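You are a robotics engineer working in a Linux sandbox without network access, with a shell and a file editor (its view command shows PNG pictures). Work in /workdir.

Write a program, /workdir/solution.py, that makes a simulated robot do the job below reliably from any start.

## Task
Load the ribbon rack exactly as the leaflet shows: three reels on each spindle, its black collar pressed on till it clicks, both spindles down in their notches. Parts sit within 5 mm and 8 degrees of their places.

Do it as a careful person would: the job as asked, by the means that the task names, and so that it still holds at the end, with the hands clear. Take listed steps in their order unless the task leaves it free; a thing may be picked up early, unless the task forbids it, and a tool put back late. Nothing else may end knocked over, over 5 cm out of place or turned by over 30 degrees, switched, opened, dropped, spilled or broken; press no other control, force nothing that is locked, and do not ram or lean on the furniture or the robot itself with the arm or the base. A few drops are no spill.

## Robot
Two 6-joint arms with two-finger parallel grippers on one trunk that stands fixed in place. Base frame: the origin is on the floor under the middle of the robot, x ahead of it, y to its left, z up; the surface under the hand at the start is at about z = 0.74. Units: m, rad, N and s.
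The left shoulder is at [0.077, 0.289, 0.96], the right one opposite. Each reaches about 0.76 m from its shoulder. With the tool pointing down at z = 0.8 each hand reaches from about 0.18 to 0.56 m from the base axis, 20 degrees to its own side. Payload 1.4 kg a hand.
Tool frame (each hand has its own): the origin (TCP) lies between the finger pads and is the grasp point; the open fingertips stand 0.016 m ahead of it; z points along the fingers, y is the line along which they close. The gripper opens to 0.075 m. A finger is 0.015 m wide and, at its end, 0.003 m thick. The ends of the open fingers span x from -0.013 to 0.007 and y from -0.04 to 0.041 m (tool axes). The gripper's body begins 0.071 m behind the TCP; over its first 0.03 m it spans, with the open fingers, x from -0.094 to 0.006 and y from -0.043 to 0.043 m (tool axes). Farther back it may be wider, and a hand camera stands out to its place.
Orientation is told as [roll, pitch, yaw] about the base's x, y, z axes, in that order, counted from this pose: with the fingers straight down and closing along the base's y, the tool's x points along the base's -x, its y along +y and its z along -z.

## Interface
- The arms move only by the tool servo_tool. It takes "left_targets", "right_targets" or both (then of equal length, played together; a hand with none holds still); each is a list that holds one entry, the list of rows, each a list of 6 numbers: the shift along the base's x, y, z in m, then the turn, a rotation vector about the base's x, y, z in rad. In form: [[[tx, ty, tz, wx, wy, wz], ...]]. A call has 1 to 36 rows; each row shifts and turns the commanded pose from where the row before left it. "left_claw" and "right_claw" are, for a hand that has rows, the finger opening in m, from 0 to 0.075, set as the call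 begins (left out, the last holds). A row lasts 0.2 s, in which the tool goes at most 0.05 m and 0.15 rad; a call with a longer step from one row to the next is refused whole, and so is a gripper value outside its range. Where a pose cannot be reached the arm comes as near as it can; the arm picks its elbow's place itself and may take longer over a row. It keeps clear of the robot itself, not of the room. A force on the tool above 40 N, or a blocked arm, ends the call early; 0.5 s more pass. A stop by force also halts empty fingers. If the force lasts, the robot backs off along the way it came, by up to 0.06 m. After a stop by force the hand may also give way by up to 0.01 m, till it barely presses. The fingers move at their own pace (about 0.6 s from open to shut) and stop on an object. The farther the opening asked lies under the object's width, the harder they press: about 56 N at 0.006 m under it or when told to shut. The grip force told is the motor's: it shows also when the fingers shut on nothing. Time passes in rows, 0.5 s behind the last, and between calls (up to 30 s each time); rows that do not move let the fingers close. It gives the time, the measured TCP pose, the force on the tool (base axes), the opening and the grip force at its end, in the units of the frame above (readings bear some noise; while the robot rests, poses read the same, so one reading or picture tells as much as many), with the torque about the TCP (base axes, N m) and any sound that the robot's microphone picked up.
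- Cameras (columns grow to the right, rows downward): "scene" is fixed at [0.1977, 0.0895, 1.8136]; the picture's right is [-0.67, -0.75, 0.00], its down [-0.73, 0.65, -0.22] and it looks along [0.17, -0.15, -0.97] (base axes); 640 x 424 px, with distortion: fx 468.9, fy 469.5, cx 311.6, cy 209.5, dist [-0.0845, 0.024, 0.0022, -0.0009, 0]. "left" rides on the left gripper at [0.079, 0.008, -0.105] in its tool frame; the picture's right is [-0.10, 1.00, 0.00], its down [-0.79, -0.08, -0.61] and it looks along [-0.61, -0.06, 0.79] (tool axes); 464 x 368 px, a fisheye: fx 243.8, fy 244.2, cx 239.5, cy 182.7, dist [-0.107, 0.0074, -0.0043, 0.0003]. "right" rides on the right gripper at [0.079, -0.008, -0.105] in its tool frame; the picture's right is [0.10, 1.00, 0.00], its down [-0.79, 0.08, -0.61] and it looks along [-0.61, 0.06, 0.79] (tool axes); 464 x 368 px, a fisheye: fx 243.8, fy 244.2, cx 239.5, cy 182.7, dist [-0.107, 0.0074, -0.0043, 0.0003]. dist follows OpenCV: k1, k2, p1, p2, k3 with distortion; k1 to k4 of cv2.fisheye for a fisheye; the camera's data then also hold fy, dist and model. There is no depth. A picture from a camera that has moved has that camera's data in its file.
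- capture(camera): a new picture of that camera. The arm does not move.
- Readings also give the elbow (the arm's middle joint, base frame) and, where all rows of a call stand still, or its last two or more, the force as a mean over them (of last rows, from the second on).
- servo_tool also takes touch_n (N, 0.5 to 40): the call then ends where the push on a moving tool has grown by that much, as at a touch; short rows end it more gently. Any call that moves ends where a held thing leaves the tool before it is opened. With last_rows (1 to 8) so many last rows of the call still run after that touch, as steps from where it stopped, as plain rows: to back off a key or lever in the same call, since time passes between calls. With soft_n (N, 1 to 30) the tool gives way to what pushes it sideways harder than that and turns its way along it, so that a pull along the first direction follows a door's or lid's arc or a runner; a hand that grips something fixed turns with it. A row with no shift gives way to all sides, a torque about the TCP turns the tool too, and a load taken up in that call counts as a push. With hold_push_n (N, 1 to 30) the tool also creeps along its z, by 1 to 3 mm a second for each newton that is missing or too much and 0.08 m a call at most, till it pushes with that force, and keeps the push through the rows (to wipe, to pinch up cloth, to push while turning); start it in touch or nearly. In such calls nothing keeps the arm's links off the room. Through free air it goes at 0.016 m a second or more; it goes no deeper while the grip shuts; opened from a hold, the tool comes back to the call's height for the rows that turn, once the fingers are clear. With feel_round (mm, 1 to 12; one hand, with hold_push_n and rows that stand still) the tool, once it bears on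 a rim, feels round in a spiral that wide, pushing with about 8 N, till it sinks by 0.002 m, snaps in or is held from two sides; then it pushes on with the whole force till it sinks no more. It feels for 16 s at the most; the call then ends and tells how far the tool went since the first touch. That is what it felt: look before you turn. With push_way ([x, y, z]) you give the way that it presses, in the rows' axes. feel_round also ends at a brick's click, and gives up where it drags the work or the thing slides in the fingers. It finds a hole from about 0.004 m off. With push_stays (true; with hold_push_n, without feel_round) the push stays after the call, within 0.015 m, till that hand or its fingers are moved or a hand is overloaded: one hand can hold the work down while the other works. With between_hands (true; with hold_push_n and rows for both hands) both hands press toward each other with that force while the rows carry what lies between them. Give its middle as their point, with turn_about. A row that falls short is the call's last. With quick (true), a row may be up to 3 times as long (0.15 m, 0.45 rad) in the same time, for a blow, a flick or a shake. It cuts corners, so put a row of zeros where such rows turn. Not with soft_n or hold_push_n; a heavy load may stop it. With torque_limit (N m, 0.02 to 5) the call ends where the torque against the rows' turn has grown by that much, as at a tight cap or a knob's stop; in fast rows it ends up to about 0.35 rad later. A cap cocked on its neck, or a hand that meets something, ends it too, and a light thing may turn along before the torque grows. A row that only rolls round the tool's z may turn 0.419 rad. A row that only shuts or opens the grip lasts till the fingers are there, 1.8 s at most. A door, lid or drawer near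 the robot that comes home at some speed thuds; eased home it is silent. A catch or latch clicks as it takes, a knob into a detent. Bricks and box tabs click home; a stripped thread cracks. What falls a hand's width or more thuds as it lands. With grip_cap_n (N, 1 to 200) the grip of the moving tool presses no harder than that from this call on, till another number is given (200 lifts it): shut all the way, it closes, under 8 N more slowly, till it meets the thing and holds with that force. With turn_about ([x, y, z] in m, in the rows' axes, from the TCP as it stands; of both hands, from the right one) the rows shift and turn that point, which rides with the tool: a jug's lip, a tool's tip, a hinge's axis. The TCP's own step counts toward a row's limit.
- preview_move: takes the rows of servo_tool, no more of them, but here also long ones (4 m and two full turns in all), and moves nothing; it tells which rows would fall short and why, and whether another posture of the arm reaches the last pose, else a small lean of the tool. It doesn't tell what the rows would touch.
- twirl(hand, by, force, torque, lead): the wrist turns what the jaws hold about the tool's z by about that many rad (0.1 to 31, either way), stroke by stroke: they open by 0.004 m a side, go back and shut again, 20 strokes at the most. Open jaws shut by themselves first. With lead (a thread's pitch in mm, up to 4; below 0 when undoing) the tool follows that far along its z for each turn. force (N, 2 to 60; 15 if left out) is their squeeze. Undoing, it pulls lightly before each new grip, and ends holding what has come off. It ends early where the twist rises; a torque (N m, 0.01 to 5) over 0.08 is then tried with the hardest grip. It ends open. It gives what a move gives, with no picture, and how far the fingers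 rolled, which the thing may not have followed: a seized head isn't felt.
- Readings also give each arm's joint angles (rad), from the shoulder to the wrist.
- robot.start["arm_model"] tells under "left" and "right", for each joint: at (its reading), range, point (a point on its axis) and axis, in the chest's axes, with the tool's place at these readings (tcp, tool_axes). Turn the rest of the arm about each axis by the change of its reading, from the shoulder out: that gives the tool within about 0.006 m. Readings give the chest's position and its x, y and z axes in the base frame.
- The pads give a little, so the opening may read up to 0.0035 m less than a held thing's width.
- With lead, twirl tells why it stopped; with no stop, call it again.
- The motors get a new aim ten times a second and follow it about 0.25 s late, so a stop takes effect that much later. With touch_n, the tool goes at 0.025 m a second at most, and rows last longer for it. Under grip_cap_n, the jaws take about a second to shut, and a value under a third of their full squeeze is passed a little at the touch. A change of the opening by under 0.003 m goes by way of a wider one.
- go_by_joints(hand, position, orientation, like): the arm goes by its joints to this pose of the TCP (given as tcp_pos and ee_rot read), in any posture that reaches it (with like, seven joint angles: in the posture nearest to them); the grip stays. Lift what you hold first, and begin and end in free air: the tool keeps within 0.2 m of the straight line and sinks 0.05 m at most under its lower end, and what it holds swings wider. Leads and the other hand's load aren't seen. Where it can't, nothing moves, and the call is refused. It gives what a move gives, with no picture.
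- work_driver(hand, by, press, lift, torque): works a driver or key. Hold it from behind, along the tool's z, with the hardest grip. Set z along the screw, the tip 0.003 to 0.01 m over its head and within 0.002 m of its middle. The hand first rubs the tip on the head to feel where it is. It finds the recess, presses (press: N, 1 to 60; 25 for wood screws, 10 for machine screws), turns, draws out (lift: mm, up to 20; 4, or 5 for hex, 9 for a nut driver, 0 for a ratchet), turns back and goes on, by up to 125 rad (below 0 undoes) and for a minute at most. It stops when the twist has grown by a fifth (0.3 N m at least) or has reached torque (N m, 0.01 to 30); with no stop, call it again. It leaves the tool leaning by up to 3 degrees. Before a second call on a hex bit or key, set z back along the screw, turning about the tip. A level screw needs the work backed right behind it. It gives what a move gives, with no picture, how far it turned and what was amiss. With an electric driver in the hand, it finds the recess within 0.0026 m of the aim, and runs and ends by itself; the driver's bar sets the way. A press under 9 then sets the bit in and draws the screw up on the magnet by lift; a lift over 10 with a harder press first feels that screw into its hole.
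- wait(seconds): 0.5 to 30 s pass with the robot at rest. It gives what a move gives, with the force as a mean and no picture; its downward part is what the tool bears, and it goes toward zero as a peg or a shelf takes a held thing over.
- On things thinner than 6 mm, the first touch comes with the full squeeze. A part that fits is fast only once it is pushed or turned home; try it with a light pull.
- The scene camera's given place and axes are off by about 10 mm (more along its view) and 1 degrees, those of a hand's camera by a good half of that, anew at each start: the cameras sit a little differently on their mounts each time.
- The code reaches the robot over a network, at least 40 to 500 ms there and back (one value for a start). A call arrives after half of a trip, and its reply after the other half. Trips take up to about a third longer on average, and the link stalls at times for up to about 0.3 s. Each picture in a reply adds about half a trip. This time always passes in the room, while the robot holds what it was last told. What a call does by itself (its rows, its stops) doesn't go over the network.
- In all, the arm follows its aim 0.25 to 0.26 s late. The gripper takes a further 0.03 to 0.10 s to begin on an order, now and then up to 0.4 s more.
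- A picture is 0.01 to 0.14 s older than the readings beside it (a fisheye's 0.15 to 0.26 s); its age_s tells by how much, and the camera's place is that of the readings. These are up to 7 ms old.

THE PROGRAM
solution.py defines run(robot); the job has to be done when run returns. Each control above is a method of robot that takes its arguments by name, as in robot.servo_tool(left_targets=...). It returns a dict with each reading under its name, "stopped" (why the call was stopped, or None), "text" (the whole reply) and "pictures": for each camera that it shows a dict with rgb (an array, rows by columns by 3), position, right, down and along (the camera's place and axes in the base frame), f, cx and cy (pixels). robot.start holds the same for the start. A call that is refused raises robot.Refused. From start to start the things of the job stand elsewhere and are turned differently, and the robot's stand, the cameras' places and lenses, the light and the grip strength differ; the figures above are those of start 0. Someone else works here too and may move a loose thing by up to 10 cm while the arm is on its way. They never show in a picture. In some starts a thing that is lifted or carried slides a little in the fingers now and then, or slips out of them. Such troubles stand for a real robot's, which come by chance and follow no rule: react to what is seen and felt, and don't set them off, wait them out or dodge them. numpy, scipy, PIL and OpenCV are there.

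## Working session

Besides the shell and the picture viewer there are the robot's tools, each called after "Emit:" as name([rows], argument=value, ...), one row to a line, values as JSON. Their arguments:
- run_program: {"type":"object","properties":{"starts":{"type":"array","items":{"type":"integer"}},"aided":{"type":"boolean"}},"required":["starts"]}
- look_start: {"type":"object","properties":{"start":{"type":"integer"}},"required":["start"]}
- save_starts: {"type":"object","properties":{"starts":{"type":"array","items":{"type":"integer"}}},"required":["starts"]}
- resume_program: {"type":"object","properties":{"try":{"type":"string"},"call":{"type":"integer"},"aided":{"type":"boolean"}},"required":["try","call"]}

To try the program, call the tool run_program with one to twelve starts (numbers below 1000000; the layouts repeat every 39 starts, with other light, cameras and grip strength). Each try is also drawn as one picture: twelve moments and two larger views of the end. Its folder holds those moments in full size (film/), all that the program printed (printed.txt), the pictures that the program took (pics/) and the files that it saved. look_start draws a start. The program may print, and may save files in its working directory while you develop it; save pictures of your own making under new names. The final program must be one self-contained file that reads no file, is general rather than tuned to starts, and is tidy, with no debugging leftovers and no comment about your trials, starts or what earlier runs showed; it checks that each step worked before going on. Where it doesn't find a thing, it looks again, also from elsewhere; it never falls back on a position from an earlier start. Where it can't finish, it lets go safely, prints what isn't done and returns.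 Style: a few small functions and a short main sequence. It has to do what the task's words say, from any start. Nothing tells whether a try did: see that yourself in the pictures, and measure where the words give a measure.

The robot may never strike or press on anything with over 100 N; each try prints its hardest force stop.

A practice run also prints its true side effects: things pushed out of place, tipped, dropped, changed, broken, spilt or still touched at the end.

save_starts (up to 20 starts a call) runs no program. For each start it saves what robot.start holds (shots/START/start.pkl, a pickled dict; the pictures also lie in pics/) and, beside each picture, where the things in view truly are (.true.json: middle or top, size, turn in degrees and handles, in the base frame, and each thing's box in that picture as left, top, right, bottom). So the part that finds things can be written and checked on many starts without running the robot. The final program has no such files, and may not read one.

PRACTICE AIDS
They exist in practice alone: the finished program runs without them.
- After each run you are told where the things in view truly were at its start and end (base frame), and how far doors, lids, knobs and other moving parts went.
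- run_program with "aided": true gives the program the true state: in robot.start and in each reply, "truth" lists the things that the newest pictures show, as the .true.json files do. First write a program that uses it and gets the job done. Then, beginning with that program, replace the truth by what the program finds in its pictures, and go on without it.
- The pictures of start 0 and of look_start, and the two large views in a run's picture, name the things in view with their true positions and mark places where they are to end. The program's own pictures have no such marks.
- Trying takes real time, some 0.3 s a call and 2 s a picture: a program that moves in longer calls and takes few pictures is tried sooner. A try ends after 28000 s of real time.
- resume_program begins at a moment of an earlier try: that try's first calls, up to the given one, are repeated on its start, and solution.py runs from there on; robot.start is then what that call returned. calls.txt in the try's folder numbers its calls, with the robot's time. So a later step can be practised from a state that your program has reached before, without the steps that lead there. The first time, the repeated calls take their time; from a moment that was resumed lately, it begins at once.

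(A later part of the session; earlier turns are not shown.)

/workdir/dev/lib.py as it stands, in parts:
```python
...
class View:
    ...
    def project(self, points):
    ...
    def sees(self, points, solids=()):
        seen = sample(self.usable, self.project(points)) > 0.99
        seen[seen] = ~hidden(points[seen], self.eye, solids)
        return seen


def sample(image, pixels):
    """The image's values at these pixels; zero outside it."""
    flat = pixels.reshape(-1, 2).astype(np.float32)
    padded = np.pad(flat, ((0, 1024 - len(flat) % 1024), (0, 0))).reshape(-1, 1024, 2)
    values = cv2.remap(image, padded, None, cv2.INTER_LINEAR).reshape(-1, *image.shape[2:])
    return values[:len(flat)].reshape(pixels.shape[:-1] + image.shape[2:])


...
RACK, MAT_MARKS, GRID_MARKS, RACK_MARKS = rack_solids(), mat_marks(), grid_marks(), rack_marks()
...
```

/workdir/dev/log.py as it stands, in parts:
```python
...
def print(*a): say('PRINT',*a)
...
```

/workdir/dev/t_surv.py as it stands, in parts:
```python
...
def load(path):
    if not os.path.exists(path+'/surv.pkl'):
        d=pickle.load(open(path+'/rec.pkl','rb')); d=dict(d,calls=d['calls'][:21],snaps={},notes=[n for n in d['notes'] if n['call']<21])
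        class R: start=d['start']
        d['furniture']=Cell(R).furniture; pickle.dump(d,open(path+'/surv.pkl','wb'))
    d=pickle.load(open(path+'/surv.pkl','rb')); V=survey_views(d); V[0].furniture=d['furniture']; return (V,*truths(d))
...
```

```bash
cd /workdir; cat src/09_plan.py src/10_skills.py
```

```text
# ---------------------------------------------------------------- planning moves

# How a kind of part is gripped: the point between the pads that meets its axis, the heights
# on that axis (best first), the hand's leans from it, the opening before and on it, the force.
Style = namedtuple('Style', 'pad heights leans opening width force')
STYLES = {'reel': Style((-0.001, 0, 0.015), (0.005, 0.009), range(-40, 61, 10), WIDE_OPEN, 0.052, 45),
          'collar': Style((-0.001, 0, 0.015), (0.0045, 0.007), range(-60, 61, 10), 0.05, 0.0305, 200),
          'spindle': Style((-0.001, 0, 0.01), (0.07, 0.048), range(-130, 131, 10), 0.04, 0.009, 35),
          'loaded': Style((-0.006, 0, 0.002), (0.064, 0.074), range(-120, 121, 10), 0.068, 0.051, 45)}
# Where a part is to go: its pose at rest, and heights over that: where the hand lets go,
# and where the part may catch on its way down. Last, the spindle that it goes on.
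Berth = namedtuple('Berth', 'rest drop rims host', defaults=(0, (), None))
Move = namedtuple('Move', 'cost arm part grip berth')
PIN_FLOOR, SHOULDER, TIP = 0.0015, 0.0986, 0.1285                # heights of a spindle in a socket
THREADING_LEANS = -10, 0, 10, 20                 # at which the camera sees a bore well
RISE = 0.04                                      # a part is lifted straight by this much
AWKWARD = 3                                      # the cost from which a detour is considered


def style_of(part):
    return STYLES['loaded' if part.load else part.kind]


def socket_berth(socket):
    return Berth(pose(socket + PIN_FLOOR * Z), rims=(SOCKET_TOP - PIN_FLOOR,))


def spindle_berth(socket, spindle, part):
    """The place of the next part on a spindle that stands in the socket."""
    seat = PIN_FLOOR + spindle.seat(len(spindle.load))
    if part.kind == 'collar':
        return Berth(pose(socket + seat * Z), 0.007, (TIP - seat,), spindle)
    return Berth(pose(socket + seat * Z), max(0.052 - seat, 0.002), (TIP - seat, SHOULDER - seat), spindle)


def notch_berth(notch):
    return Berth(pose(notch + 0.0642 * Y, np.pi / 2 * X), rims=(0.029, 0.017))


def hover_height(berth):
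    return max(berth.rims, default=0.01) + 0.025


def standoff(tools, distance):
    """Poses up and back from these, from which an open hand comes in."""
    return pose(distance * unit(Z - tools[..., :3, 2])) @ tools


def stance_costs(arm, part, tools, rise, host=None):
    """How awkward each of these poses of the tool is, to take or leave the part at."""
    shape, tools = tools.shape[:-2], tools.reshape(-1, 4, 4)
    costs, opening = np.full(len(tools), np.inf), style_of(part).opening
    good = np.flatnonzero((tools[:, 2, 2] < -0.3) & (leeway(joint_angles(arm.side, arm.cell.board @ tools)) > 0))
    if len(good):
        tools = tools[good]
        joints = arm.solve(np.array([tools, standoff(tools, 0.025), standoff(tools, 0.055), pose(rise * Z) @ tools]))
        slack = leeway(joints).min(0)
        below = GROUND + (host.solids(host.pose) if host else [])
        gap = arm.gaps(joints.reshape(-1, 6), arm.cell.solids(without=[part, host]), opening).reshape(4, -1).min(0)
        clear = (slack > 0.08) & (gap > 0.003) & (arm.gaps(joints[0], below, opening) > 0.001)
        costs[good] = np.where(clear, 0, np.inf) + 4 * np.maximum(1 - gap / 0.02, 0) ** 2 \
            + 2 * np.maximum(1 - slack / 0.35, 0) ** 2 + 0.15 * abs(joints[0, :, 5]) + 0.5 * (1 + tools[:, 2, 2])
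    return costs.reshape(shape)


def leaving_costs(arm, part, grips, berth):
    """The same for leaving the part in the berth, with these poses of the tool in its frame."""
    tools = pose(berth.drop * Z) @ berth.rest @ grips
    return stance_costs(arm, part, tools, hover_height(berth) - berth.drop, berth.host)


def grip_choices(part, berth):
    """Poses of the tool in the part's frame, in rows that differ in yaw only; and each row's cost."""
    style = style_of(part)
    choices = mesh(style.heights, np.array(THREADING_LEANS if berth.host else style.leans) * DEG)
    grips = pose(choices[:, :1] * Z, -choices[:, 1:] * Y) @ DOWN @ pose(-np.array(style.pad))
    balls = gripper_balls(style.opening)
    clear = (distances(apply(grips, balls[:, :3]), part.solids(np.eye(4))) - balls[:, 3]).min(1) > 0.002
    costs = np.minimum(2 * (choices[:, 1] - 10 * DEG) ** 2, 1) + 2 * (choices[:, 1] > 35 * DEG) * len(berth.rims)
    costs = 0.5 * (choices[:, 0] != style.heights[0]) + costs * (not part.load)
    return YAWS @ grips[clear, None], costs[clear]


def plan(cell, part, berth):
    """The best way for one hand to take the part to the berth."""
    best, others = Move(np.inf, None, part, None, berth), cell.solids([part, berth.host], fixed=False)
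    if distances(part.balls(berth.rest)[:, :3], others).min() < 0.002:
        return best
    grips, costs = grip_choices(part, berth)
    for arm in cell.arms:
        taking = stance_costs(arm, part, part.pose @ grips, RISE)
        rows = np.flatnonzero(np.isfinite(taking).any(1))
        if len(rows):
            totals = taking[rows].min(1) + leaving_costs(arm, part, grips[rows], berth).min(1) + costs[rows]
            if totals.min() < best.cost:
                row = rows[totals.argmin()]
                best = Move(totals.min(), arm, part, grips[row, taking[row].argmin()], berth)
    return best


def ways_to_lie(part):
    """Poses in which the part can be let go of on the mat, about the origin."""
    if part.kind == 'spindle':
        lying = pose(SHAPES['reel'][0][2] * Z, np.pi / 2 * Y) if part.load else LYING
        return YAWS[::3] @ pose(-part.height / 2 * X) @ lying
    slant = angle(part.pose[:3, 2], Z)
    aslant = pointed(pose(SHAPES[part.kind][0][2] * np.sin(slant) * Z), part.pose[:3, 2])
    return [np.eye(4), aslant] if slant > 0.15 else [np.eye(4)]


def free_spots(cell, part):
    """Berths to set the part aside in, the best first: free sockets, or roomy places on the mat."""
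    solids, size = cell.solids(without=[part]), max(0.04, 0.4 * part.height)
    if part.kind == 'spindle':
        yield from (socket_berth(socket) for socket in SOCKETS if distances(socket + 0.06 * Z, solids) > 0.02)
    places = mesh(np.linspace(-1, 1, 16) * (MAT[0] - 0.75 * size), np.linspace(-1, 1, 41) * (MAT[1] - size), [0])
    room = np.min([distances(places + height * Z, solids) for height in (0.008, 0.07)], 0)
    room = np.minimum(room, np.min([norm(places - socket) for socket in SOCKETS], 0) - 0.045)
    costs = np.max([norm(places - arm.shoulder) for arm in cell.arms], 0) + 4 * np.maximum(1.5 * size - room, 0)
    costs[room < size] = np.inf
    for _ in range(6):
        if np.isfinite(costs).any():
            place = places[costs.argmin()]
            costs[norm(places - place) < 0.07] = np.inf
            yield from (Berth(pose(place) @ way) for way in ways_to_lie(part))


@contextmanager
def supposing(thing, **facts):
    """Think of a thing as being otherwise for a while."""
    true = {name: getattr(thing, name) for name in facts}
    vars(thing).update(facts)
    yield
    vars(thing).update(true)


def detour(cell, other, cost_after, least):
    """The move that sets a part aside, if that and the cost after it stay under the least so far."""
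    best = None
    for spot in free_spots(cell, other):
        first = plan(cell, other, spot)
        if first.cost + 1.5 < least:
            with supposing(other, pose=spot.rest):
                total = first.cost + 1.5 + cost_after()
            if total < least:
                best, least = first._replace(cost=total), total
        if best and least < AWKWARD + 1.5:
            break
    return best


def next_move(cell, part, berth):
    """The move to the berth, or a better one before it: of the part, or of what is in its way."""
    best, ends = plan(cell, part, berth), np.array([part.middle(part.pose), berth.rest[:3, 3]])
    if best.cost > AWKWARD:
        best = detour(cell, part, lambda: plan(cell, part, berth).cost, best.cost) or best
    for other in cell.loose:
        if best.cost > AWKWARD + 1.5 and other is not part and other.pose is not None \
                and norm(ends - other.middle(other.pose)).min() < 0.08 + 1.5 * other.height:
            with supposing(other, pose=None):
                helps = plan(cell, part, berth).cost + 1.5 < best.cost
            best = helps and detour(cell, other, lambda: plan(cell, part, berth).cost, best.cost) or best
    if not np.isfinite(best.cost):
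        raise Setback(f'no hand gets the {part.name} part to its place')
    return best


def full_spindle(socket):
    """A spindle as it will stand in the socket when it is filled."""
    spindle = Part('spindle')
    spindle.pose, spindle.load = socket_berth(socket).rest, [Part(name) for name in RECIPE[0]]
    return spindle


def socket_cost(cell, socket, notch):
    """How awkward it is to fill a spindle in this socket and lay it in the notch."""
    spindle, reel = full_spindle(socket), Part('red')
    with supposing(cell, loose=[]):
        laying = min(plan(cell, spindle, notch_berth(notch)).cost, 3 * AWKWARD)
        spindle.load = []
        berth = spindle_berth(socket, spindle, reel)
        grips, costs = grip_choices(reel, berth)
        return laying + 4 * min((leaving_costs(arm, reel, grips, berth).min(1) + costs).min() for arm in cell.arms)


def clearing_move(cell, socket):
    """A move that sets aside a part which a full spindle in the socket would hem in, or None."""
    spindle = full_spindle(socket)
    for part in cell.loose:
        if part.kind != 'spindle' and part.pose is not None and norm(part.pose[:3, 3] - socket) < 0.12:
            def cost_later():
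                with supposing(cell, spindles=cell.spindles + [spindle]):
                    return plan(cell, part, Berth(pose(socket + TIP * Z), host=spindle)).cost
            cost = cost_later()
            move = cost > AWKWARD and detour(cell, part, cost_later, cost)
            if move:
                return move
    return None


# ---------------------------------------------------------------- handling parts

STEERING = np.array([0.7, 0.7, 1])               # the share of an error that one nudge takes out


def check_hold(arm):
    if not arm.is_holding(style_of(arm.held).width):
        raise Setback(f'the {arm.held.name} part is not in the fingers')


def take(cell, move):
    """Grip the part and lift it clear."""
    arm, part, style, expected = move.arm, move.part, style_of(move.part), move.part.pose
    cell.clicks = 0
    cell.use(arm)
    arm.travel(arm.solve(standoff(expected @ move.grip, 0.055)), style.opening)
    cell.confirm(arm.look(), part)
    if norm(part.middle(part.pose) - part.middle(expected)) > 0.007:
        raise Setback(f'the {part.name} part has shifted')
    tool = part.pose @ move.grip
    arm.glide(standoff(tool, 0.02))
    for _ in range(3):
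        arm.nudge(tool[:3, 3] - arm.tool[:3, 3])
        miss = norm(tool[:3, 3] - arm.tool[:3, 3])
        if miss < 0.0018:
            break
    if miss > 0.005:
        raise Setback(f'the hand does not get round the {part.name} part')
    arm.grip(0, style.force)
    arm.held, arm.hold = part, inverse(arm.tool) @ part.pose
    arm.hold[1, 3] -= part.middle(arm.hold)[1]
    part.guesses = [part.pose]
    check_hold(arm)
    arm.glide(pose(RISE * Z) @ arm.tool)
    check_hold(arm)


def measure_hold(cell, arm, view):
    """See how the part sits in the fingers, where it may have slid. Tells whether that worked."""
    part, tool, middle = arm.held, arm.tool, pose(arm.held.middle(arm.hold))
    solids = cell.solids(without=[part])
    frame, share = part.measure([view], solids, tool @ arm.hold, (0.0015, 0.0007, 0.0015), (0.015, 0.03, 0.015), tool)
    if share < 0.7:
        slides = mesh([-0.005, 0, 0.005], [0], [-0.005, 0, 0.005], [0], [-0.4, -0.15, 0, 0.15, 0.4], [0])
        fits = [part.measure([view], solids, guess, (0.004, 0.0007, 0.004), (0.015, 0.1, 0.015), tool)
                for guess in tool @ moved(np.tile(middle, (len(slides), 1, 1)), slides) @ inverse(middle) @ arm.hold]
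        frame, share = max([(frame, share + 0.06)] + fits, key=lambda fit: fit[1])
    if share > 0.4:
        part.pose, arm.hold = frame, inverse(tool) @ frame
    return share > 0.4


def sight(cell, arm, berth):
    """Look at the part in the hand and at its host. Gives the pose at rest to aim for."""
    part, host, view = arm.held, berth.host, arm.look()
    seen = measure_hold(cell, arm, view)
    if berth.rims and not (seen and np.isfinite(leaving_costs(arm, part, inverse(arm.hold), berth))):
        raise Setback(f'the {part.name} part sits askew in the fingers')
    if host:
        frame, share = host.measure([view], cell.solids(without=[host]), host.pose, 0.0007, 0.01, reaches=(4, 2))
        if share > 0.3:
            return pose((apply(frame, 0.11 * Z) - berth.rest[:3, 3]) * [1, 1, 0]) @ berth.rest
    return berth.rest


def way_to(arm, rest, height=0):
    """The shift that takes the part's foot, or if it lies its middle, to this height over its rest."""
    point = arm.held.height / 2 * Z * (1 - rest[2, 2])
    return apply(rest, point) + height * Z - apply(arm.tool @ arm.hold, point)


def sink(arm, rest, height):
    """Lower the part to this height in steps. Tells whether nothing held it up."""
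    for level in subdivided(np.array([-way_to(arm, rest)[2:], [height]]), 0.021)[1:, 0]:
        arm.nudge(way_to(arm, rest, level) * STEERING)
        check_hold(arm)
        if way_to(arm, rest, level)[2] < -0.005:
            return False
    return True


def pass_rim(arm, rest, rim, spread):
    """Lower the part past a height at which it may catch. Where it bears, lift it and try a little aside."""
    for peck in range(9):
        target = pose(turn=(2.4 * peck + 1e4 * spread) * Z)[:3, 0] * spread * np.sqrt(max(peck - 1, 0))
        for _ in range(3):
            way = (way_to(arm, rest, rim + 0.003) + target) * STEERING
            if norm(way[:2]) > 0.0008:
                arm.nudge(way * [1, 1, way[2] < 0])
        way = (way_to(arm, rest, rim - 0.01) + target) * STEERING - arm.lag * Z
        arm.nudge(way * [1, 1, 0], way * [1, 1, 0.5], way)
        check_hold(arm)
        if way_to(arm, rest, rim)[2] > 0.0035:
            return True
        arm.nudge(0.022 * Z, 0.022 * Z, 0.0115 * Z)
    return False


def lower(cell, arm, berth):
    """From over the berth, bring the part down into it."""
    for spread in (0.00045, 0.0006, 0.0008):
        rest = sight(cell, arm, berth)
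        height = -way_to(arm, rest)[2] - 0.01
        arm.glide(pose(height * Z) @ rest @ inverse(arm.hold))
        if all(sink(arm, rest, rim + 0.004) and pass_rim(arm, rest, rim, spread) for rim in berth.rims if rim < height) \
                and sink(arm, rest, berth.drop):
            return
        arm.glide(pose(0.02 * Z) @ arm.tool, pause=1)
    raise Setback(f'the {arm.held.name} part does not go down')


def press_home(cell, arm, berth):
    """Bear down on the collar, harder and harder, till it clicks."""
    for force in (6, 4, 4, 4, 4):
        if not cell.clicks:
            arm.bear_down(force)
    if not cell.clicks and way_to(arm, berth.rest)[2] < -0.001:
        raise Setback('the collar does not click')
    cell.clicks = 1


def put(cell, arm, berth):
    """Carry the part in the hand to the berth, leave it there and see how it lies."""
    part = arm.held
    costs = leaving_costs(arm, part, YAWS @ inverse(arm.hold), berth)
    if not np.isfinite(costs.min()):
        raise Setback(f'the {part.name} part cannot be left there as it is held')
    berth = berth._replace(rest=berth.rest @ YAWS[costs.argmin()])
    part.guesses.insert(0, berth.rest)
    arm.travel(arm.solve(pose(hover_height(berth) * Z) @ berth.rest @ inverse(arm.hold)))
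    check_hold(arm)
    lower(cell, arm, berth)
    if berth.host and part.kind == 'collar':
        press_home(cell, arm, berth)
    let_go(arm)
    part.pose = berth.rest
    cell.confirm(arm.look(), part)


def let_go(arm):
    """Take the load off the hand, open it and draw it back."""
    opening, arm.held = style_of(arm.held).opening, None
    arm.glide(arm.tool)
    arm.grip(opening)
    arm.glide(standoff(arm.tool, 0.055), pause=1)


def set_aside(cell, arm):
    """Put the part in the hand down where there is room, letting go as low as the hand gets."""
    measure_hold(cell, arm, arm.look())
    spots = list(free_spots(cell, arm.held))
    for drop in (0, 0.005, 0.012):
        for spot in (spot._replace(drop=drop) for spot in spots):
            if np.isfinite(leaving_costs(arm, arm.held, YAWS @ inverse(arm.hold), spot)).any():
                return put(cell, arm, spot)
    raise Setback(f'there is no place for the {arm.held.name} part')


def recover(cell):
    """After a setback: lift the hand clear, and set aside what it still holds."""
    arm = cell.busy
    part = arm.held
    if part and not arm.is_holding(style_of(part).width):
        part.pose = part = arm.held = None
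    if part and part.kind == 'collar' and cell.clicks:
        return let_go(arm)
    tool = arm.tool
    height = 0.15 if part else 0.09
    low = (part.balls(tool @ arm.hold) if part else tool[None, :, 3])[:, 2].min()
    if low < height:
        arm.glide(pose((height - low) * Z) @ tool)
    if part:
        set_aside(cell, arm)


def is_home(cell, part, berth):
    """Whether the part lies in the berth; a collar also has to have clicked."""
    tilt = angle(part.pose[:3, 2], berth.rest[:3, 2])
    return norm(part.middle(part.pose) - part.middle(berth.rest)) < 0.004 and tilt < 6 * DEG \
        and (part.kind != 'collar' or cell.clicks > 0)


def persist(cell, parts, choose_move):
    """Make the moves that are called for till there are none, getting over setbacks on the way."""
    troubled = False
    for _ in range(14):
        try:
            if troubled:
                recover(cell)
            troubled = False
            for part in parts:
                if part.pose is None:
                    cell.seek(part)
            move = choose_move()
            if move is None:
                return
            take(cell, move)
            put(cell, move.arm, move.berth)
        except (Setback, cell.robot.Refused) as trouble:
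            print(f'Setback: {trouble}.')
            troubled = True
    raise Setback('too many setbacks')


def bring(cell, part, berth):
    persist(cell, [*cell.loose, part], lambda: None if is_home(cell, part, berth) else next_move(cell, part, berth))


# ---------------------------------------------------------------- the job

def nearest(cell, name, socket):
    return min((part for part in cell.loose if part.name == name), key=lambda part: norm(part.pose[:3, 3] - socket))


def fill_and_lay(cell, names, notch):
    """Stand a spindle in a socket, thread its reels, press its collar on and lay it in the rack."""
    socket = min(SOCKETS, key=lambda socket: socket_cost(cell, socket, notch))
    persist(cell, cell.loose, lambda: clearing_move(cell, socket))
    spindle = nearest(cell, 'spindle', socket)
    bring(cell, spindle, socket_berth(socket))
    cell.loose.remove(spindle)
    cell.spindles.append(spindle)
    for name in names:
        part = nearest(cell, name, socket)
        bring(cell, part, spindle_berth(socket, spindle, part))
        cell.loose.remove(part)
        spindle.load.append(part)
    bring(cell, spindle, notch_berth(notch))


def run(robot):
    cell, undone = Cell(robot), ['front', 'back']
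    try:
        cell.survey()
        for names, notch in zip(RECIPE, NOTCHES):
            fill_and_lay(cell, names, notch)
            undone.pop(0)
        cell.use(None)
    except (Setback, robot.Refused) as trouble:
        print(f'Giving up: {trouble}. Spindles not done: {undone}.')
```

```bash
cd /workdir; cat dev/log.py dev/build.py dev/rec.py dev/sum.py; cat dev/dry.py dev/t_plan.py
```

```text
# ---- dev only: logging wrapper
import sys,time; sys.path.insert(0,'/workdir/dev')
from rec import recorded
np.set_printoptions(precision=1,suppress=True,linewidth=220)
U=np.repeat([1e3,1/DEG],3); G=globals(); D={}
LOGF=open('log.txt','w'); _print=print
def print(*a): say('PRINT',*a)
def say(*a):
    c=D.get('cell'); _print('%4d %5.0fs'%(len(D['robot'].calls),c.state['time'] if c else 0),*a,flush=True,file=LOGF)
def wrap(owner,name):
    def deco(f):
        old=owner[name] if isinstance(owner,dict) else getattr(owner,name)
        new=lambda *a,**k: f(old,*a,**k)
        owner.__setitem__(name,new) if isinstance(owner,dict) else setattr(owner,name,new)
    return deco
def desc(m): return '%s by %s cost %.1f lean %.0f from %s to %s'%(m.part.name,m.arm.name,m.cost,np.arctan2(-m.grip[2,0],-m.grip[2,2])/DEG,m.part.pose[:3,3]*1e3,m.berth.rest[:3,3]*1e3)
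import copy
def snapshot(c):
    part=lambda p:(p.name,p.pose,[q.name for q in p.load])
    return copy.deepcopy(dict(board=c.board,furniture=c.furniture,loose=[part(p) for p in c.loose],spindles=[part(p) for p in c.spindles],clicks=c.clicks,
        state={k:v for k,v in c.state.items() if k!='pictures'},arms=[{k:v for k,v in vars(a).items() if k not in('cell','held','portraits')} for a in c.arms]))
@wrap(Cell,'__init__')
def _(f,s,robot):
    D['robot']=robot; f(s,robot); D['cell']=s; say('board',s.board[:3,3]*1e3,np.arctan2(s.board[1,0],s.board[0,0])/DEG)
@wrap(G,'fit')
def _(f,*a):
    r=f(*a); D['fit']=r[1:]; return r
@wrap(G,'localise')
def _(f,*a,**k):
    r=f(*a,**k); D['loc']=D.get('loc','')+' %s%d/%d'%('' if r else 'FAIL ',*D['fit']); return r
@wrap(Arm,'look')
def _(f,s,*a,**k):
    t=s.tool; D['loc']=''; v=f(s,*a,**k); say('  look',s.name[0],D['loc'],step_between(t,s.tool)*U)
    D['robot'].notes.append(dict(call=len(D['robot'].calls),cam=s.name,pose=v.pose,mount=s.mount,parts=[])); return v
@wrap(Part,'measure')
def _(f,s,views,solids,guess,*a,**k):
    r=f(s,views,solids,guess,*a,**k)
    if 'quiet' in D: D['quiet'].append(r[1])
    elif len(views)==1:
        say('    fit',s.name,len(s.load),'%.2f'%r[1],'at',r[0][:3,3]*1e3,'moved',(s.middle(r[0])-s.middle(guess))*1e3,'axis',r[0][:3,2]*57.3,'turned %.1f'%(angle(r[0][:3,2],guess[:3,2])/DEG))
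        D['robot'].notes[-1]['parts'].append((s.name,[p.name for p in s.load],r[0]))
    return r
@wrap(Cell,'survey')
def _(f,s):
    f(s)
    for p in s.loose: say('survey',p.name,None if p.pose is None else (p.middle(p.pose)*1e3,round(angle(p.pose[:3,2],Z)/DEG)))
@wrap(G,'take')
def _(f,c,m):
    D['robot'].snaps[len(D['robot'].calls)]=snapshot(c); say('TAKE',desc(m)); f(c,m); say('  held, opening %.1f force %.0f'%(m.arm.sensor('opening')*1e3,m.arm.sensor('gripper_force')))
@wrap(G,'put')
def _(f,c,arm,b):
    say('PUT',arm.held.name,b.rest[:3,3]*1e3); f(c,arm,b)
@wrap(G,'pass_rim')
def _(f,arm,rest,rim,sp):
    say('  rim at',(rest[:3,3]+rim*Z)*1e3); n=len(D['robot'].calls); r=f(arm,rest,rim,sp); say('  RIM',arm.held.name,arm.name,'%.0f'%((rest[2,3]+rim)*1e3),r,'calls',len(D['robot'].calls)-n); return r
@wrap(G,'measure_hold')
def _(f,c,arm,v):
    h=arm.hold; D['quiet']=[]; r=f(c,arm,v); q=D.pop('quiet'); p=arm.held; m=pose(p.height/2*Z)
    say('    hold',p.name,r,'%.2f'%q[0],'best %.2f'%max(q),step_between(h@m,arm.hold@m)*U,'foot',p.pose[:3,3]*1e3)
    D['robot'].notes[-1]['parts'].append((p.name,[x.name for x in p.load],p.pose)); return r
@wrap(G,'recover')
def _(f,c):
    D['n']=D.get('n',0)+1; say('RECOVER',D['n'])
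    if D['n']>int(open('/workdir/dev/maxset.txt').read()): raise KeyError('dev limit')
    f(c)
@wrap(Cell,'seek')
def _(f,c,p):
    say('SEEK',p.name); f(c,p)
def where(s,tag):
    st=s.cell.state; extra={k:v for k,v in st.items() if not k.startswith(('left','right','chest')) and k not in('stopped','text','time','truth','pictures','stops so far')}
    say('    ',tag,(s.tool@s.hold if s.held else s.tool)[:3,3]*1e3,'lag',s.cell.board[:3,:3].T@(s.aim-s.reading)[:3,3]*1e3,'F',s.sensor('ft_force'),extra or '')
for _n in ('nudge','glide','bear_down','grip','travel'):
    @wrap(Arm,_n)
    def _(f,s,*a,_n=_n,**k):
        f(s,*a,**k); where(s,_n+' '+s.name[0]+(' %s'%(a[-1]*1e3) if _n=='nudge' else ''))
_run=run
def run(robot):
    try: _run(robot)
    except Exception:
        import traceback; say('CRASH',traceback.format_exc())
    r=robot.capture(camera='scene'); import resource
    say('END','rss',resource.getrusage(0).ru_maxrss//1000,'cpu %.0f'%time.process_time())
run=recorded(run)
import glob,sys
src=''.join(open(f).read() for f in sorted(glob.glob('/workdir/src/[0-9]*.py')))
open('/workdir/dev/lib.py','w').write(src)
if len(sys.argv)>1:
    extra='' if sys.argv[1]=='final' else '\n\n'+''.join(open('/workdir/dev/'+a).read() for a in sys.argv[1:])
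    open('/workdir/solution.py','w').write(src.rstrip('\n')+'\n'+extra)
"""dev only: records every reply (streamed to disk)."""
import pickle, json, os, traceback, time
class Rec:
    def __init__(s, robot):
        s.robot=robot; s.Refused=robot.Refused; s.calls=[]; s.start=robot.start; s.notes=[]; s.snaps={}; s.f=open('stream.pkl','wb')
    def __getattr__(s,name):
        def call(**k):
            r=getattr(s.robot,name)(**k); s.calls.append(name); pickle.dump((name,k,r),s.f); return r
        return call
    def dump(s):
        s.f.close(); f=open('stream.pkl','rb'); calls=[pickle.load(f) for _ in s.calls]
        pickle.dump(dict(start=s.start,calls=calls,notes=s.notes,snaps=s.snaps),open('rec.pkl','wb')); os.remove('stream.pkl')
def recorded(main):
    def run(robot):
        r=Rec(robot)
        try: main(r)
        except Exception: traceback.print_exc(file=__import__('sys').stdout)
        finally: r.dump()
    return run
"""sum.py glob : one line a try + its setbacks"""
import sys,glob,re,pickle,numpy as np; sys.path.insert(0,'/workdir/dev')
from lib import *
for p in sorted(x for g in sys.argv[1].split(',') for x in glob.glob('/workdir/runs/'+g)):
    L=open(p+'/log.txt').read().splitlines(); d=pickle.load(open(p+'/rec.pkl','rb')); T=d['calls'][-1][2].get('truth',[]); v=''
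    b=[t for r in [d['start']]+[c[2] for c in d['calls']] for t in r.get('truth',[]) if 'board' in t['name']]
    if b:
        B=inverse(pose((*b[0]['centre'][:2],.749),(b[0]['yaw']+90)*DEG*Z)); P=[(t['name'],apply(B,np.array(t['centre']))) for t in T]; bad=[]
        for names,n in zip(RECIPE,NOTCHES):
            for name,y in zip(('spindle',*names),(.0007,.0235,.001,-.0215,-.0395)):
                e=min([norm(x-n-y*Y) for nm,x in P if name in nm]+[9])
                if e>.004: bad.append('%s:%.0f'%(name,e*1e3))
        rk=[norm((x-(.02,0,0))[:2])*1e3 for nm,x in P if 'rack' in nm]
        v=('OK' if not bad else 'BAD '+' '.join(bad))+(' rack moved %.0f'%rk[0] if rk and rk[0]>1.5 else '')
    rims=[(m[1][:2],int(m[3]),m[2]) for m in (re.search(r'RIM (\w+) \w+ \d+ (\w+) calls (\d+)',l) for l in L) if m]
    st=int(p.split('start')[-1]); print('==',p[14:],'layout',st%39,v,'|',L[-1].strip()[:12],'| takes',sum('TAKE' in l for l in L),'| long rims',[(a,b)if c=='True' else (a,b,'FAIL') for a,b,c in rims if b>7],'heard',[re.search("'heard': '(.*?)'",l)[1] for l in L if "'heard'" in l])
    seen=set()
    for i,l in enumerate(L):
        if ('PRINT' in l or 'SEEK' in l) and l[11:] not in seen: seen.add(l[11:]); print('  ',l[:150].replace('PRINT Setback: ',''))
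        if 'CRASH' in l: print('  ',' / '.join(x.strip() for x in L[i:-1] if x.strip())[-330:])
"""kinematic dry run with perfect sight"""
import sys; sys.path.insert(0,'/workdir/dev')
from t_plan import *
import lib
class Fake:
    Refused=RuntimeError
    def __init__(s): s.rows=0; s.calls=0; s.minslack=9
    def servo_tool(s,**k):
        c=s.cell; st=dict(c.state); st['stopped']=None; st['text']=''; s.calls+=1
        for a in c.arms:
            if a.name+'_targets' in k:
                rows=np.array(k[a.name+'_targets'][0]); assert len(rows)<=36
                if norm(rows[:,:3]).max()>.05 or norm(rows[:,3:]).max()>.15: raise RuntimeError('row too long %s %s'%(norm(rows[:,:3]).max(),norm(rows[:,3:]).max()))
                T=a.reading
                for r in rows:
                    T=moved(T,r); s.minslack=min(s.minslack,leeway(joint_angles(a.side,T)))
                s.rows+=len(rows)
                st[a.name+'_tcp_pos']=T[:3,3]; st[a.name+'_ee_rot']=Rotation.from_matrix((T@inverse(DOWN))[:3,:3]).as_euler('xyz')
                if a.name+'_claw' in k: st[a.name+'_opening']=k[a.name+'_claw'] or s.width
        return st
def dry(s):
    r=Fake(); c=r.cell=truth_cell(s,r); out=[]; t=time.time()
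    lib.Cell.__new__=lambda cls,*a: c
    lib.Cell.__init__=lambda *a: None
    lib.Cell.survey=lambda c: out.append('views %d'%sum(len(c.inspect(p)) for p in OUTLOOKS))
    lib.Cell.confirm=lambda *a: None
    lib.Arm.look=lambda *a,**k: None
    lib.Part.measure=lambda p,v,so,g,*a,**k: (g,1)
    def bd(a,f): c.clicks+=1
    lib.Arm.bear_down=bd
    def tk(cell,m): r.width=style_of(m.part).width; out.append(desc(m)); take(cell,m)
    lib.take=tk
    seen=[]
    def pr(x):
        if x not in seen: seen.append(x); out.append('**'+x)
    lib.print=pr
    lib.run(r)
    print(s,' '.join(out),'| calls %d sim %.0fs slack %.2f cpu %.0fs'%(r.calls,r.rows*.2+r.calls*.7,r.minslack,time.time()-t),flush=True)
    lib.Cell.__new__=lambda cls,*a: object.__new__(cls)
for s in eval(sys.argv[1]):
    if os.path.exists('/workdir/shots/%d/views.pkl'%s): dry(s)
import sys,pickle,os,time; sys.path.insert(0,'/workdir/dev')
import lib
from lib import *
from common import load
np.set_printoptions(precision=0,suppress=True,linewidth=200)
def truth_cell(s,robot=None):
    r=pickle.load(open('/workdir/shots/%d/views.pkl'%s,'rb')); d,T=load(s)
    c=Cell.__new__(Cell); c.robot=robot; c.state=d; c.clicks=0; c.board=r['tb']
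    ped=hull(mesh((-0.2, min(0.172, c.board[0, 3] - 0.2)), (-0.46, 0.46), (0.8, 0.865)))
    c.furniture=RACK+placed(inverse(c.board),[ped])+leaflet_solid(find_leaflet(list(r['views'].values())),.006)
    c.loose=[]; c.spindles=[]; c.busy=None
    for name,ctr,tilt,yaw in r['parts']:
        if name in('rack','board','leaflet'): continue
        p=Part(name)
        if name=='spindle' and tilt>45:
            V=list(r['views'].values()); turns=pose(turn=np.arange(0,360,3)[:,None]*DEG*Z)@LYING@pose(-p.height/2*Z); turns[:,:3,3]=ctr-turns[:,:3,2]*p.height/2
            p.pose=turns[presence(V,p,turns).argmax()]
        else: p.pose=resting(ctr,0 if name=='spindle' else SHAPES[p.kind][0][2])
        c.loose.append(p)
    c.arms=[Arm(c,'left'),Arm(c,'right')]
    return c
def desc(m):
    return '%s:%s%.1f/%.0f'%(m.part.name[:3],m.arm.name[0],m.cost,np.arctan2(-m.grip[2,0],-m.grip[2,2])/DEG) if m.arm else 'inf'
if __name__=='__main__':
  for s in eval(sys.argv[1]):
    if not os.path.exists('/workdir/shots/%d/views.pkl'%s): continue
    c=truth_cell(s); t=time.time(); out=[]
    for k,names in enumerate(RECIPE):
        sc=[socket_cost(c,S,NOTCHES[k]) for S in SOCKETS]; S=SOCKETS[int(np.argmin(sc))]; out.append('[%.1f %.1f]'%tuple(sc))
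        for i in range(4):
            m=clearing_move(c,S)
            if not m: break
            out.append('<'+desc(m)+'>'); m.part.pose=m.berth.rest
        def go(p,b):
            for i in range(4):
                try: m=next_move(c,p,b)
                except Setback: out.append('**FAIL '+p.name); p.pose=b.rest; return
                final=m.part is p and m.berth is b
                out.append(desc(m) if final else '('+desc(m)+')'); m.part.pose=m.berth.rest
                if final: return
        def choose(n): return min([p for p in c.loose if p.name==n],key=lambda p:norm(p.pose[:3,3]-S))
        sp=choose('spindle'); go(sp,socket_berth(S)); c.loose.remove(sp); c.spindles.append(sp)
        for i,n in enumerate(names):
            p=choose(n); go(p,spindle_berth(S,sp,p)); c.loose.remove(p); sp.load.append(p)
        go(sp,notch_berth(NOTCHES[k])); out.append('|')
    print(s,' '.join(out),'%.0fs'%(time.time()-t),flush=True)
```

```bash
cd /workdir; ls runs | tr '\n' ' '; echo; grep -h "look" runs/018*66/log.txt | head -40; cat dev/t_surv.py dev/show.py dev/ov.py
```

```text
003_start0 004_start0 005_start9 006_start0 007_start0 008_start0 009_start0 010_start0 011_start0 012_start0 013_start0 014_start0 015_start0 016_start41 016_start42 016_start43 016_start44 016_start45 016_start46 017_start47 017_start48 017_start49 017_start50 017_start51 017_start52 017_start53 017_start54 017_start55 017_start56 017_start57 017_start58 018_start59 018_start60 018_start61 018_start62 018_start63 018_start64 018_start65 018_start66 018_start67 018_start68 018_start69 018_start70 019_start63 020_start63 020_start69 020_start70 021_start70 
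   0     0s   look l  513/780 [23.1 10.6  0.3  1.9 -2.1 -2.9]
   0     0s   look r  FAIL 121/593 [0. 0. 0. 0. 0. 0.]
   3     6s   look l  538/863 [ 1.8 -1.5 -0.6 -0.1 -0.1 -0.2]
   5     9s   look l  525/778 [ 0.3 -4.4 -2.4 -0.6  0.4  0. ]
   7    12s   look l  664/986 [ 0.8  1.1  0.5  0.4 -0.2  0. ]
   9    15s   look l  536/900 [ 1.2  1.7 -1.1  0.3 -0.4  0.2]
  12    21s   look r  FAIL 106/845 [0. 0. 0. 0. 0. 0.]
  14    24s   look r  305/689 [ 3.4  2.7  3.5  0.7 -3.2 -0.2]
  16    27s   look r  627/955 [ 8.7 -2.9 -2.7 -0.   0.2 -0.2]
  18    30s   look r  FAIL 152/907 [0. 0. 0. 0. 0. 0.]
  20    40s   look r  326/678 [ 5.7  0.4 -7.5  1.  -0.5  0.5]
  22    43s   look r  FAIL 70/352 [0. 0. 0. 0. 0. 0.]
  24    45s   look r  FAIL 95/676 [0. 0. 0. 0. 0. 0.]
  26    48s   look r  323/604 [-1.9  0.9  9.5 -2.1 -0.5 -1.1]
  28    51s   look r  652/925 [-0.5  0.1  2.6  0.8 -0.3  0.6]
  30    53s   look r  FAIL 110/749 [0. 0. 0. 0. 0. 0.]
  33    62s   look l  427/588 [-2.2  4.5 -0.1 -0.   0.2 -0.1]
  39    72s   look l  515/772 [-2.3 -1.8 -3.3  0.3 -0.5 -0.4]
  47    80s   look l  512/796 [-0.2 -0.1 -1.1  0.1  0.   0. ]
  50    90s   look r  FAIL 55/508 FAIL 23/488 [0. 0. 0. 0. 0. 0.]
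  53    95s   look r  FAIL 170/547 FAIL 128/534 [0. 0. 0. 0. 0. 0.]
  61   107s   look r  509/975 [-2.  -2.3 -1.2 -0.1  0.3 -0.1]
  97   148s   look r  587/986 [-1.1  1.1 -0.1 -0.1 -0.1  0.2]
 132   189s   look r  593/985 [-0.   0.1 -0.   0.  -0.   0. ]
 177   238s   look r  674/1044 [-1.3 -1.6 -0.1 -0.1  0.1 -0.1]
 180   247s   look l  572/994 [-2.4  0.1 -2.8 -0.5  0.9  0.3]
 186   259s   look l  476/670 [-0.4  3.1 -1.1  1.5  0.8 -0.1]
 193   266s   look l  498/685 [-1.6 -1.3 -0.7 -0.   0.1 -0.2]
 196   280s   look r  379/725 [-1.   4.9 -2.3 -1.8  1.9 -0.1]
 202   293s   look r  498/947 [-1.1  0.1  0.7 -0.   0.1  0.4]
 213   304s   look r  435/1045 [-0.3 -0.8  0.3 -0.2  0.1 -0.2]
"""finder on recorded surveys: t_surv.py "glob" [verbose names]"""
import os,sys,glob,time,pickle; sys.path.insert(0,'/workdir/dev')
import lib
from ov import *
np.set_printoptions(precision=0,suppress=True,linewidth=200)
def truths(d,upto=18):
    T={}
    for r in [d['start']]+[c[2] for c in d['calls'][:upto]]:
        for t in r.get('truth',[]): T.setdefault((t['name'],tuple(np.round(t['centre'],2))),t)
    T=list(T.values()); b=[t for t in T if 'board' in t['name']][0]
    B=pose((*b['centre'][:2],.749),(b['yaw']+90)*DEG*Z); out=[]
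    for t in T:
        n=t['name'].split(); n='spindle' if 'spindle' in n else 'collar' if 'collar' in n else n[0] if 'reel' in n else None
        if n: out.append((n,apply(inverse(B),np.array(t['centre'])),t['tilt']))
    return B,out
def survey_views(d):
    V=[]
    for n in d['notes']:
        if n['call']>0 and len(V)<8 and d['calls'][n['call']-1][0]=='capture' and n['pose'][2,3]>.2 and n['call']<21: V.append(noted(d,n['call']))
    return V
def load(path):
    if not os.path.exists(path+'/surv.pkl'):
        d=pickle.load(open(path+'/rec.pkl','rb')); d=dict(d,calls=d['calls'][:21],snaps={},notes=[n for n in d['notes'] if n['call']<21])
        class R: start=d['start']
        d['furniture']=Cell(R).furniture; pickle.dump(d,open(path+'/surv.pkl','wb'))
    d=pickle.load(open(path+'/surv.pkl','rb')); V=survey_views(d); V[0].furniture=d['furniture']; return (V,*truths(d))
if __name__=='__main__':
  verbose=sys.argv[2].split(',') if len(sys.argv)>2 else []
  for path in sorted(p for g in sys.argv[1].split(',') for p in glob.glob('/workdir/runs/'+g)):
    V,B,T=load(path); c=object.__new__(Cell); c.furniture=V[0].furniture; c.spindles=[]
    c.loose=[Part(name) for names in RECIPE for name in ('spindle',*names)]; t=time.time(); it=iter(V); c.inspect=lambda p:[v for v in [next(it,None)] if v]
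    log=[]; old=lib.locate
    def m(views,s,guess,*a,**k):
        r=old(views,s,guess,*a,**k); log.append((s,len(views),presence(V,s,r[0][None])[0],r)); return r
    lib.locate=m; c.survey(); lib.locate=old; t=time.time()-t; out=[]
    err=lambda p,f:min([1e3*norm(p.middle(f)-x) for n,x,_ in T if n==p.name]+[999])
    terr=lambda p:min([(norm(p.middle(p.pose)-x),abs(angle(p.pose[:3,2],Z)/DEG-tl)) for n,x,tl in T if n==p.name]+[(9,0)])[1]
    for p in c.loose:
        e=None if p.pose is None else err(p,p.pose); bad=e is None or e>4 or terr(p)>6
        if bad: out.append('%s %s'%(p.name,e and '%.0fmm %.0fdeg'%(e,terr(p))))
        if e is None or e>6 or p.name in verbose: out.append('\n      ['+' | '.join('v%d p%.2f s%.2f e%.0f'%(n,sc,r[1],err(p,r[0])) for s,n,sc,r in log if s is p)+'] '+str([(x*1e3,tl) for n,x,tl in T if n==p.name])+'\n')
    good=[(sc**.5*r[1],sc,r[1],s.name) for s,n,sc,r in log if s.pose is not None and r[0] is s.pose]; bad=[(sc**.5*r[1],sc,r[1],s.name) for s,n,sc,r in log if err(s,r[0])>12]
    print(path[-2:],len(V),'%.0fs'%t,'weakest %.2f p%.2f s%.2f %s'%min(good),'| false %.2f p%.2f s%.2f %s'%max(bad+[(0,0,0,'')]),*out,flush=True)
"""show.py run scale cols call[:x0,y0,x1,y1] ... -> view/m.png"""
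import sys,pickle,glob,cv2,numpy as np
def folder(run):
    a,_,b=run.partition('/'); return glob.glob('/workdir/runs/%03d_start%s'%(int(a),b or '*'))[0]
def rec(run): return pickle.load(open(folder(run)+'/rec.pkl','rb'))
def tile(ims,cols,name='m.png'):
    h=max(i.shape[0] for i in ims); w=max(i.shape[1] for i in ims)
    ims=[cv2.copyMakeBorder(i,0,h-i.shape[0],0,w-i.shape[1],cv2.BORDER_CONSTANT) for i in ims]
    while len(ims)%cols: ims.append(ims[0]*0)
    cv2.imwrite('/workdir/view/'+name,np.vstack([np.hstack(ims[i:i+cols]) for i in range(0,len(ims),cols)])[...,::-1])
if __name__=='__main__':
    d=rec(sys.argv[1]); sc=float(sys.argv[2]); ims=[]; A=sys.argv[4:]
    caps=[i+1 for i,c in enumerate(d['calls']) if c[0]=='capture']
    if len(A)==1 and '-' in A[0]: a,b=map(int,A[0].split('-')); A=[str(c) for c in caps if a<=c<=b]
    for a in A:
        n,_,c=a.partition(':'); n=min(caps,key=lambda k:abs(k-int(n)))
        cam,p=list(d['calls'][n-1][2]['pictures'].items())[0]; im=p['rgb']
        if c: c=list(map(int,c.split(','))); im=im[c[1]:c[3],c[0]:c[2]]
        im=cv2.resize(im,None,fx=sc,fy=sc,interpolation=cv2.INTER_CUBIC if sc>=1 else cv2.INTER_AREA)
        cv2.putText(im,'%d %s'%(n,cam),(3,14),0,0.5,(255,255,0),1); ims.append(im)
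    tile(ims,int(sys.argv[3]))
"""ov.py run cols half calls... : noted views with the fitted parts drawn -> view/m.png"""
import sys; sys.path.insert(0,'/workdir/dev')
from lib import *
from show import rec,tile
def noted(d,call):
    n=[x for x in d['notes'] if x['call']==call][0]; v=View(d['calls'][call-1][2]['pictures'][n['cam']])
    st=[c[2] for c in d['calls'][:call] if c[0]!='capture'][-1]
    v.pose=n['mount']; mask_gripper(v,st[n['cam']+'_opening']); v.pose=n['pose']; v.tool=n['pose']@inverse(n['mount']); v.note=n; v.raw=d['calls'][call-1][2]['pictures'][n['cam']]['rgb']; v.state=st; return v
def mk(name,load,frame):
    p=Part(name); p.load=[Part(n) for n in load]; p.pose=frame; return p
def overlay(v,parts,sc=3,half=80,centre=None,dots=True):
    im=cv2.resize(np.clip(v.raw*1.25,0,255).astype(np.uint8),None,fx=sc,fy=sc,interpolation=cv2.INTER_CUBIC)
    solids=[s for p in parts for s in p.solids(p.pose)]
    for part,col in zip(parts,[(0,255,0),(255,0,255),(0,255,255)]*5):
        m=part.marks(v,part.pose,[s for p in parts if p is not part for s in p.solids(p.pose)])
        if dots:
          for p in v.project(m[:,0]): cv2.circle(im,tuple(np.round((p+.5)*sc-.5).astype(int).tolist()),1,col,-1)
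    if centre is None: centre=parts[0].middle(parts[0].pose) if parts else v.tool[:3,3]
    c=((v.project(centre[None])[0])*sc).astype(int)
    im=cv2.copyMakeBorder(im,*[half*sc*2]*4,cv2.BORDER_CONSTANT); c=np.clip(c+half*sc*2,half*sc,[im.shape[1]-half*sc,im.shape[0]-half*sc])
    return im[c[1]-half*sc:c[1]+half*sc,c[0]-half*sc:c[0]+half*sc].copy()
if __name__=='__main__':
    d=rec(sys.argv[1]); ims=[]; half=int(sys.argv[3]); sc=max(1,240//half)
    for c in sys.argv[4:]:
        v=noted(d,abs(int(c))); im=overlay(v,[mk(*p) for p in v.note['parts']][:2],sc,half,dots=int(c)>0); cv2.putText(im,c,(3,14),0,.5,(255,255,0),1); ims.append(im)
    tile(ims,int(sys.argv[2]))
```

```bash
cd /workdir; python3 dev/build.py; python3 dev/show.py 18/66 1 3 12 14 16 18 22 50; grep -c FAIL runs/01[678]*/log.txt | grep -v ":0"
```

```text
runs/018_start62/log.txt:2
runs/018_start66/log.txt:8
runs/018_start67/log.txt:3
```

View /workdir/view/m.png

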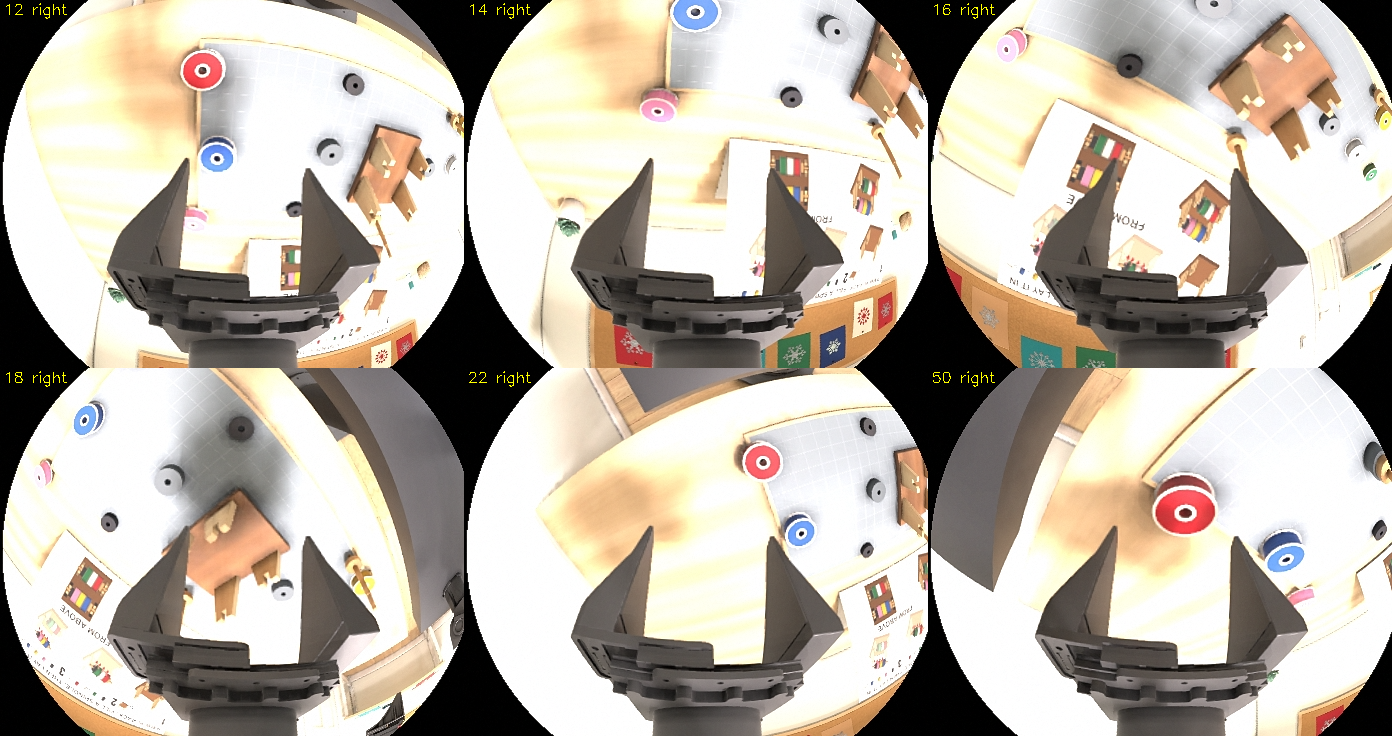

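```bash
cd /workdir; cat > dev/t_expo.py <<'E'
import sys,glob,pickle; sys.path.insert(0,'/workdir/dev')
from t_surv import *
for path in sorted(glob.glob('/workdir/runs/01[678]*')):
    V,B,T=load(path); o=[]
    for v in V:
        spots = GRID_MARKS[::5, 0] + (0.006, 0.006, 0)
        px=v.project(spots[v.sees(spots,RACK)]); c=sample(v.rgb,px)
        o.append('%3.0f/%2.0f'%(np.median(c[:,1]),100*(c.min(1)>248).mean()))
    print(path[-2:],*o)
E
python3 dev/t_expo.py
```

```text
41 122/ 0 122/ 0 115/ 0 117/ 0 128/ 0 127/ 0 115/ 0 132/ 0
42  86/ 0  93/ 0  92/ 0  97/ 0 129/ 0 112/ 0 114/ 0 121/ 0
43 121/ 0 118/ 0 109/ 0 132/ 0 145/ 0 138/ 0 143/ 0 129/ 0
44 143/ 0 153/ 0 135/ 0 135/ 0 132/ 0 130/ 0 128/ 0 132/ 0
45 137/ 0 139/ 0 129/ 0 135/ 0 118/ 0 130/ 0 130/ 0 124/ 0
46 114/ 0 114/ 0 128/ 0 119/ 0 189/ 2 205/ 1 181/ 2 192/ 2
47 152/ 0 157/ 0 148/ 0 149/ 0 149/ 0 148/ 0 163/ 0 154/ 0
48 141/ 0 140/ 0 145/ 0 140/ 0 100/ 0 108/ 0 102/ 0 115/ 0
49 105/ 0  95/ 0 102/ 0 100/ 0 124/ 0 120/ 0 119/ 0 118/ 0
50 153/ 0 179/ 0 150/ 0 152/ 0 174/ 0 160/ 0 150/ 0 164/ 0
51 131/ 0 137/ 0 135/ 0 128/ 0 130/ 0 130/ 0 135/ 0 127/ 0
52 103/ 0 107/ 0  98/ 0 104/ 0 146/ 0 140/ 0 156/ 0 140/ 0
53 151/ 0 150/ 0 147/ 2 156/ 1 150/ 0 143/ 0 158/ 0 144/ 0
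54 111/ 0 119/ 0 118/ 0 122/ 0 145/ 1 154/ 0 161/ 0 124/ 0
55 115/ 0 117/ 0 111/ 0 110/ 0 133/ 0 136/ 0 130/ 0 129/ 0
56 140/ 0 137/ 0 132/ 0 136/ 0 160/ 0 148/ 0 163/ 0 142/ 0
57 175/ 0 159/ 2 178/ 0 180/ 2 134/ 0 123/ 0 163/ 0 134/ 0
58 137/ 0 143/ 0 126/ 0 133/ 0 125/ 0 138/ 0 142/ 0 135/ 0
59 142/ 0 147/ 0 129/ 0 130/ 0 154/ 0 149/ 0 133/ 0 117/ 0
60 152/ 0 163/ 0 168/ 0 141/ 0 159/ 0 152/ 0 159/ 0 144/ 0
61 110/ 0 109/ 0 110/ 0 118/ 0 153/ 0 133/ 0 139/ 0 126/ 0
62  97/ 0 111/ 0  99/ 0  99/ 0 115/ 0 122/ 0 139/ 0 130/ 0
63 147/ 0 147/ 1 145/ 0 140/ 0 165/ 1 170/ 0 179/ 1 165/ 0
64 124/ 0 118/ 0 126/ 0 123/ 0 137/ 0 141/ 0 134/ 0 139/ 0
65 124/ 0 133/ 0 120/ 0 115/ 0 123/ 0 135/ 0 129/ 0 114/ 0
66 165/ 0 167/ 1 151/ 0 176/ 1 254/71 253/54 240/39 254/65
67 123/ 0 124/ 0 124/ 0 119/ 0 109/ 0 131/ 0 122/ 0 128/ 0
68 156/ 0 161/ 2 167/ 0 151/ 0 150/ 0 140/ 0 155/ 0 136/ 0
69 119/ 0 125/ 0 119/ 0 117/ 0 135/ 0 122/ 0 131/ 0 120/ 0
70 110/ 0 115/ 0 119/ 0 116/ 0 117/ 0 116/ 0 121/ 0 116/ 0
```

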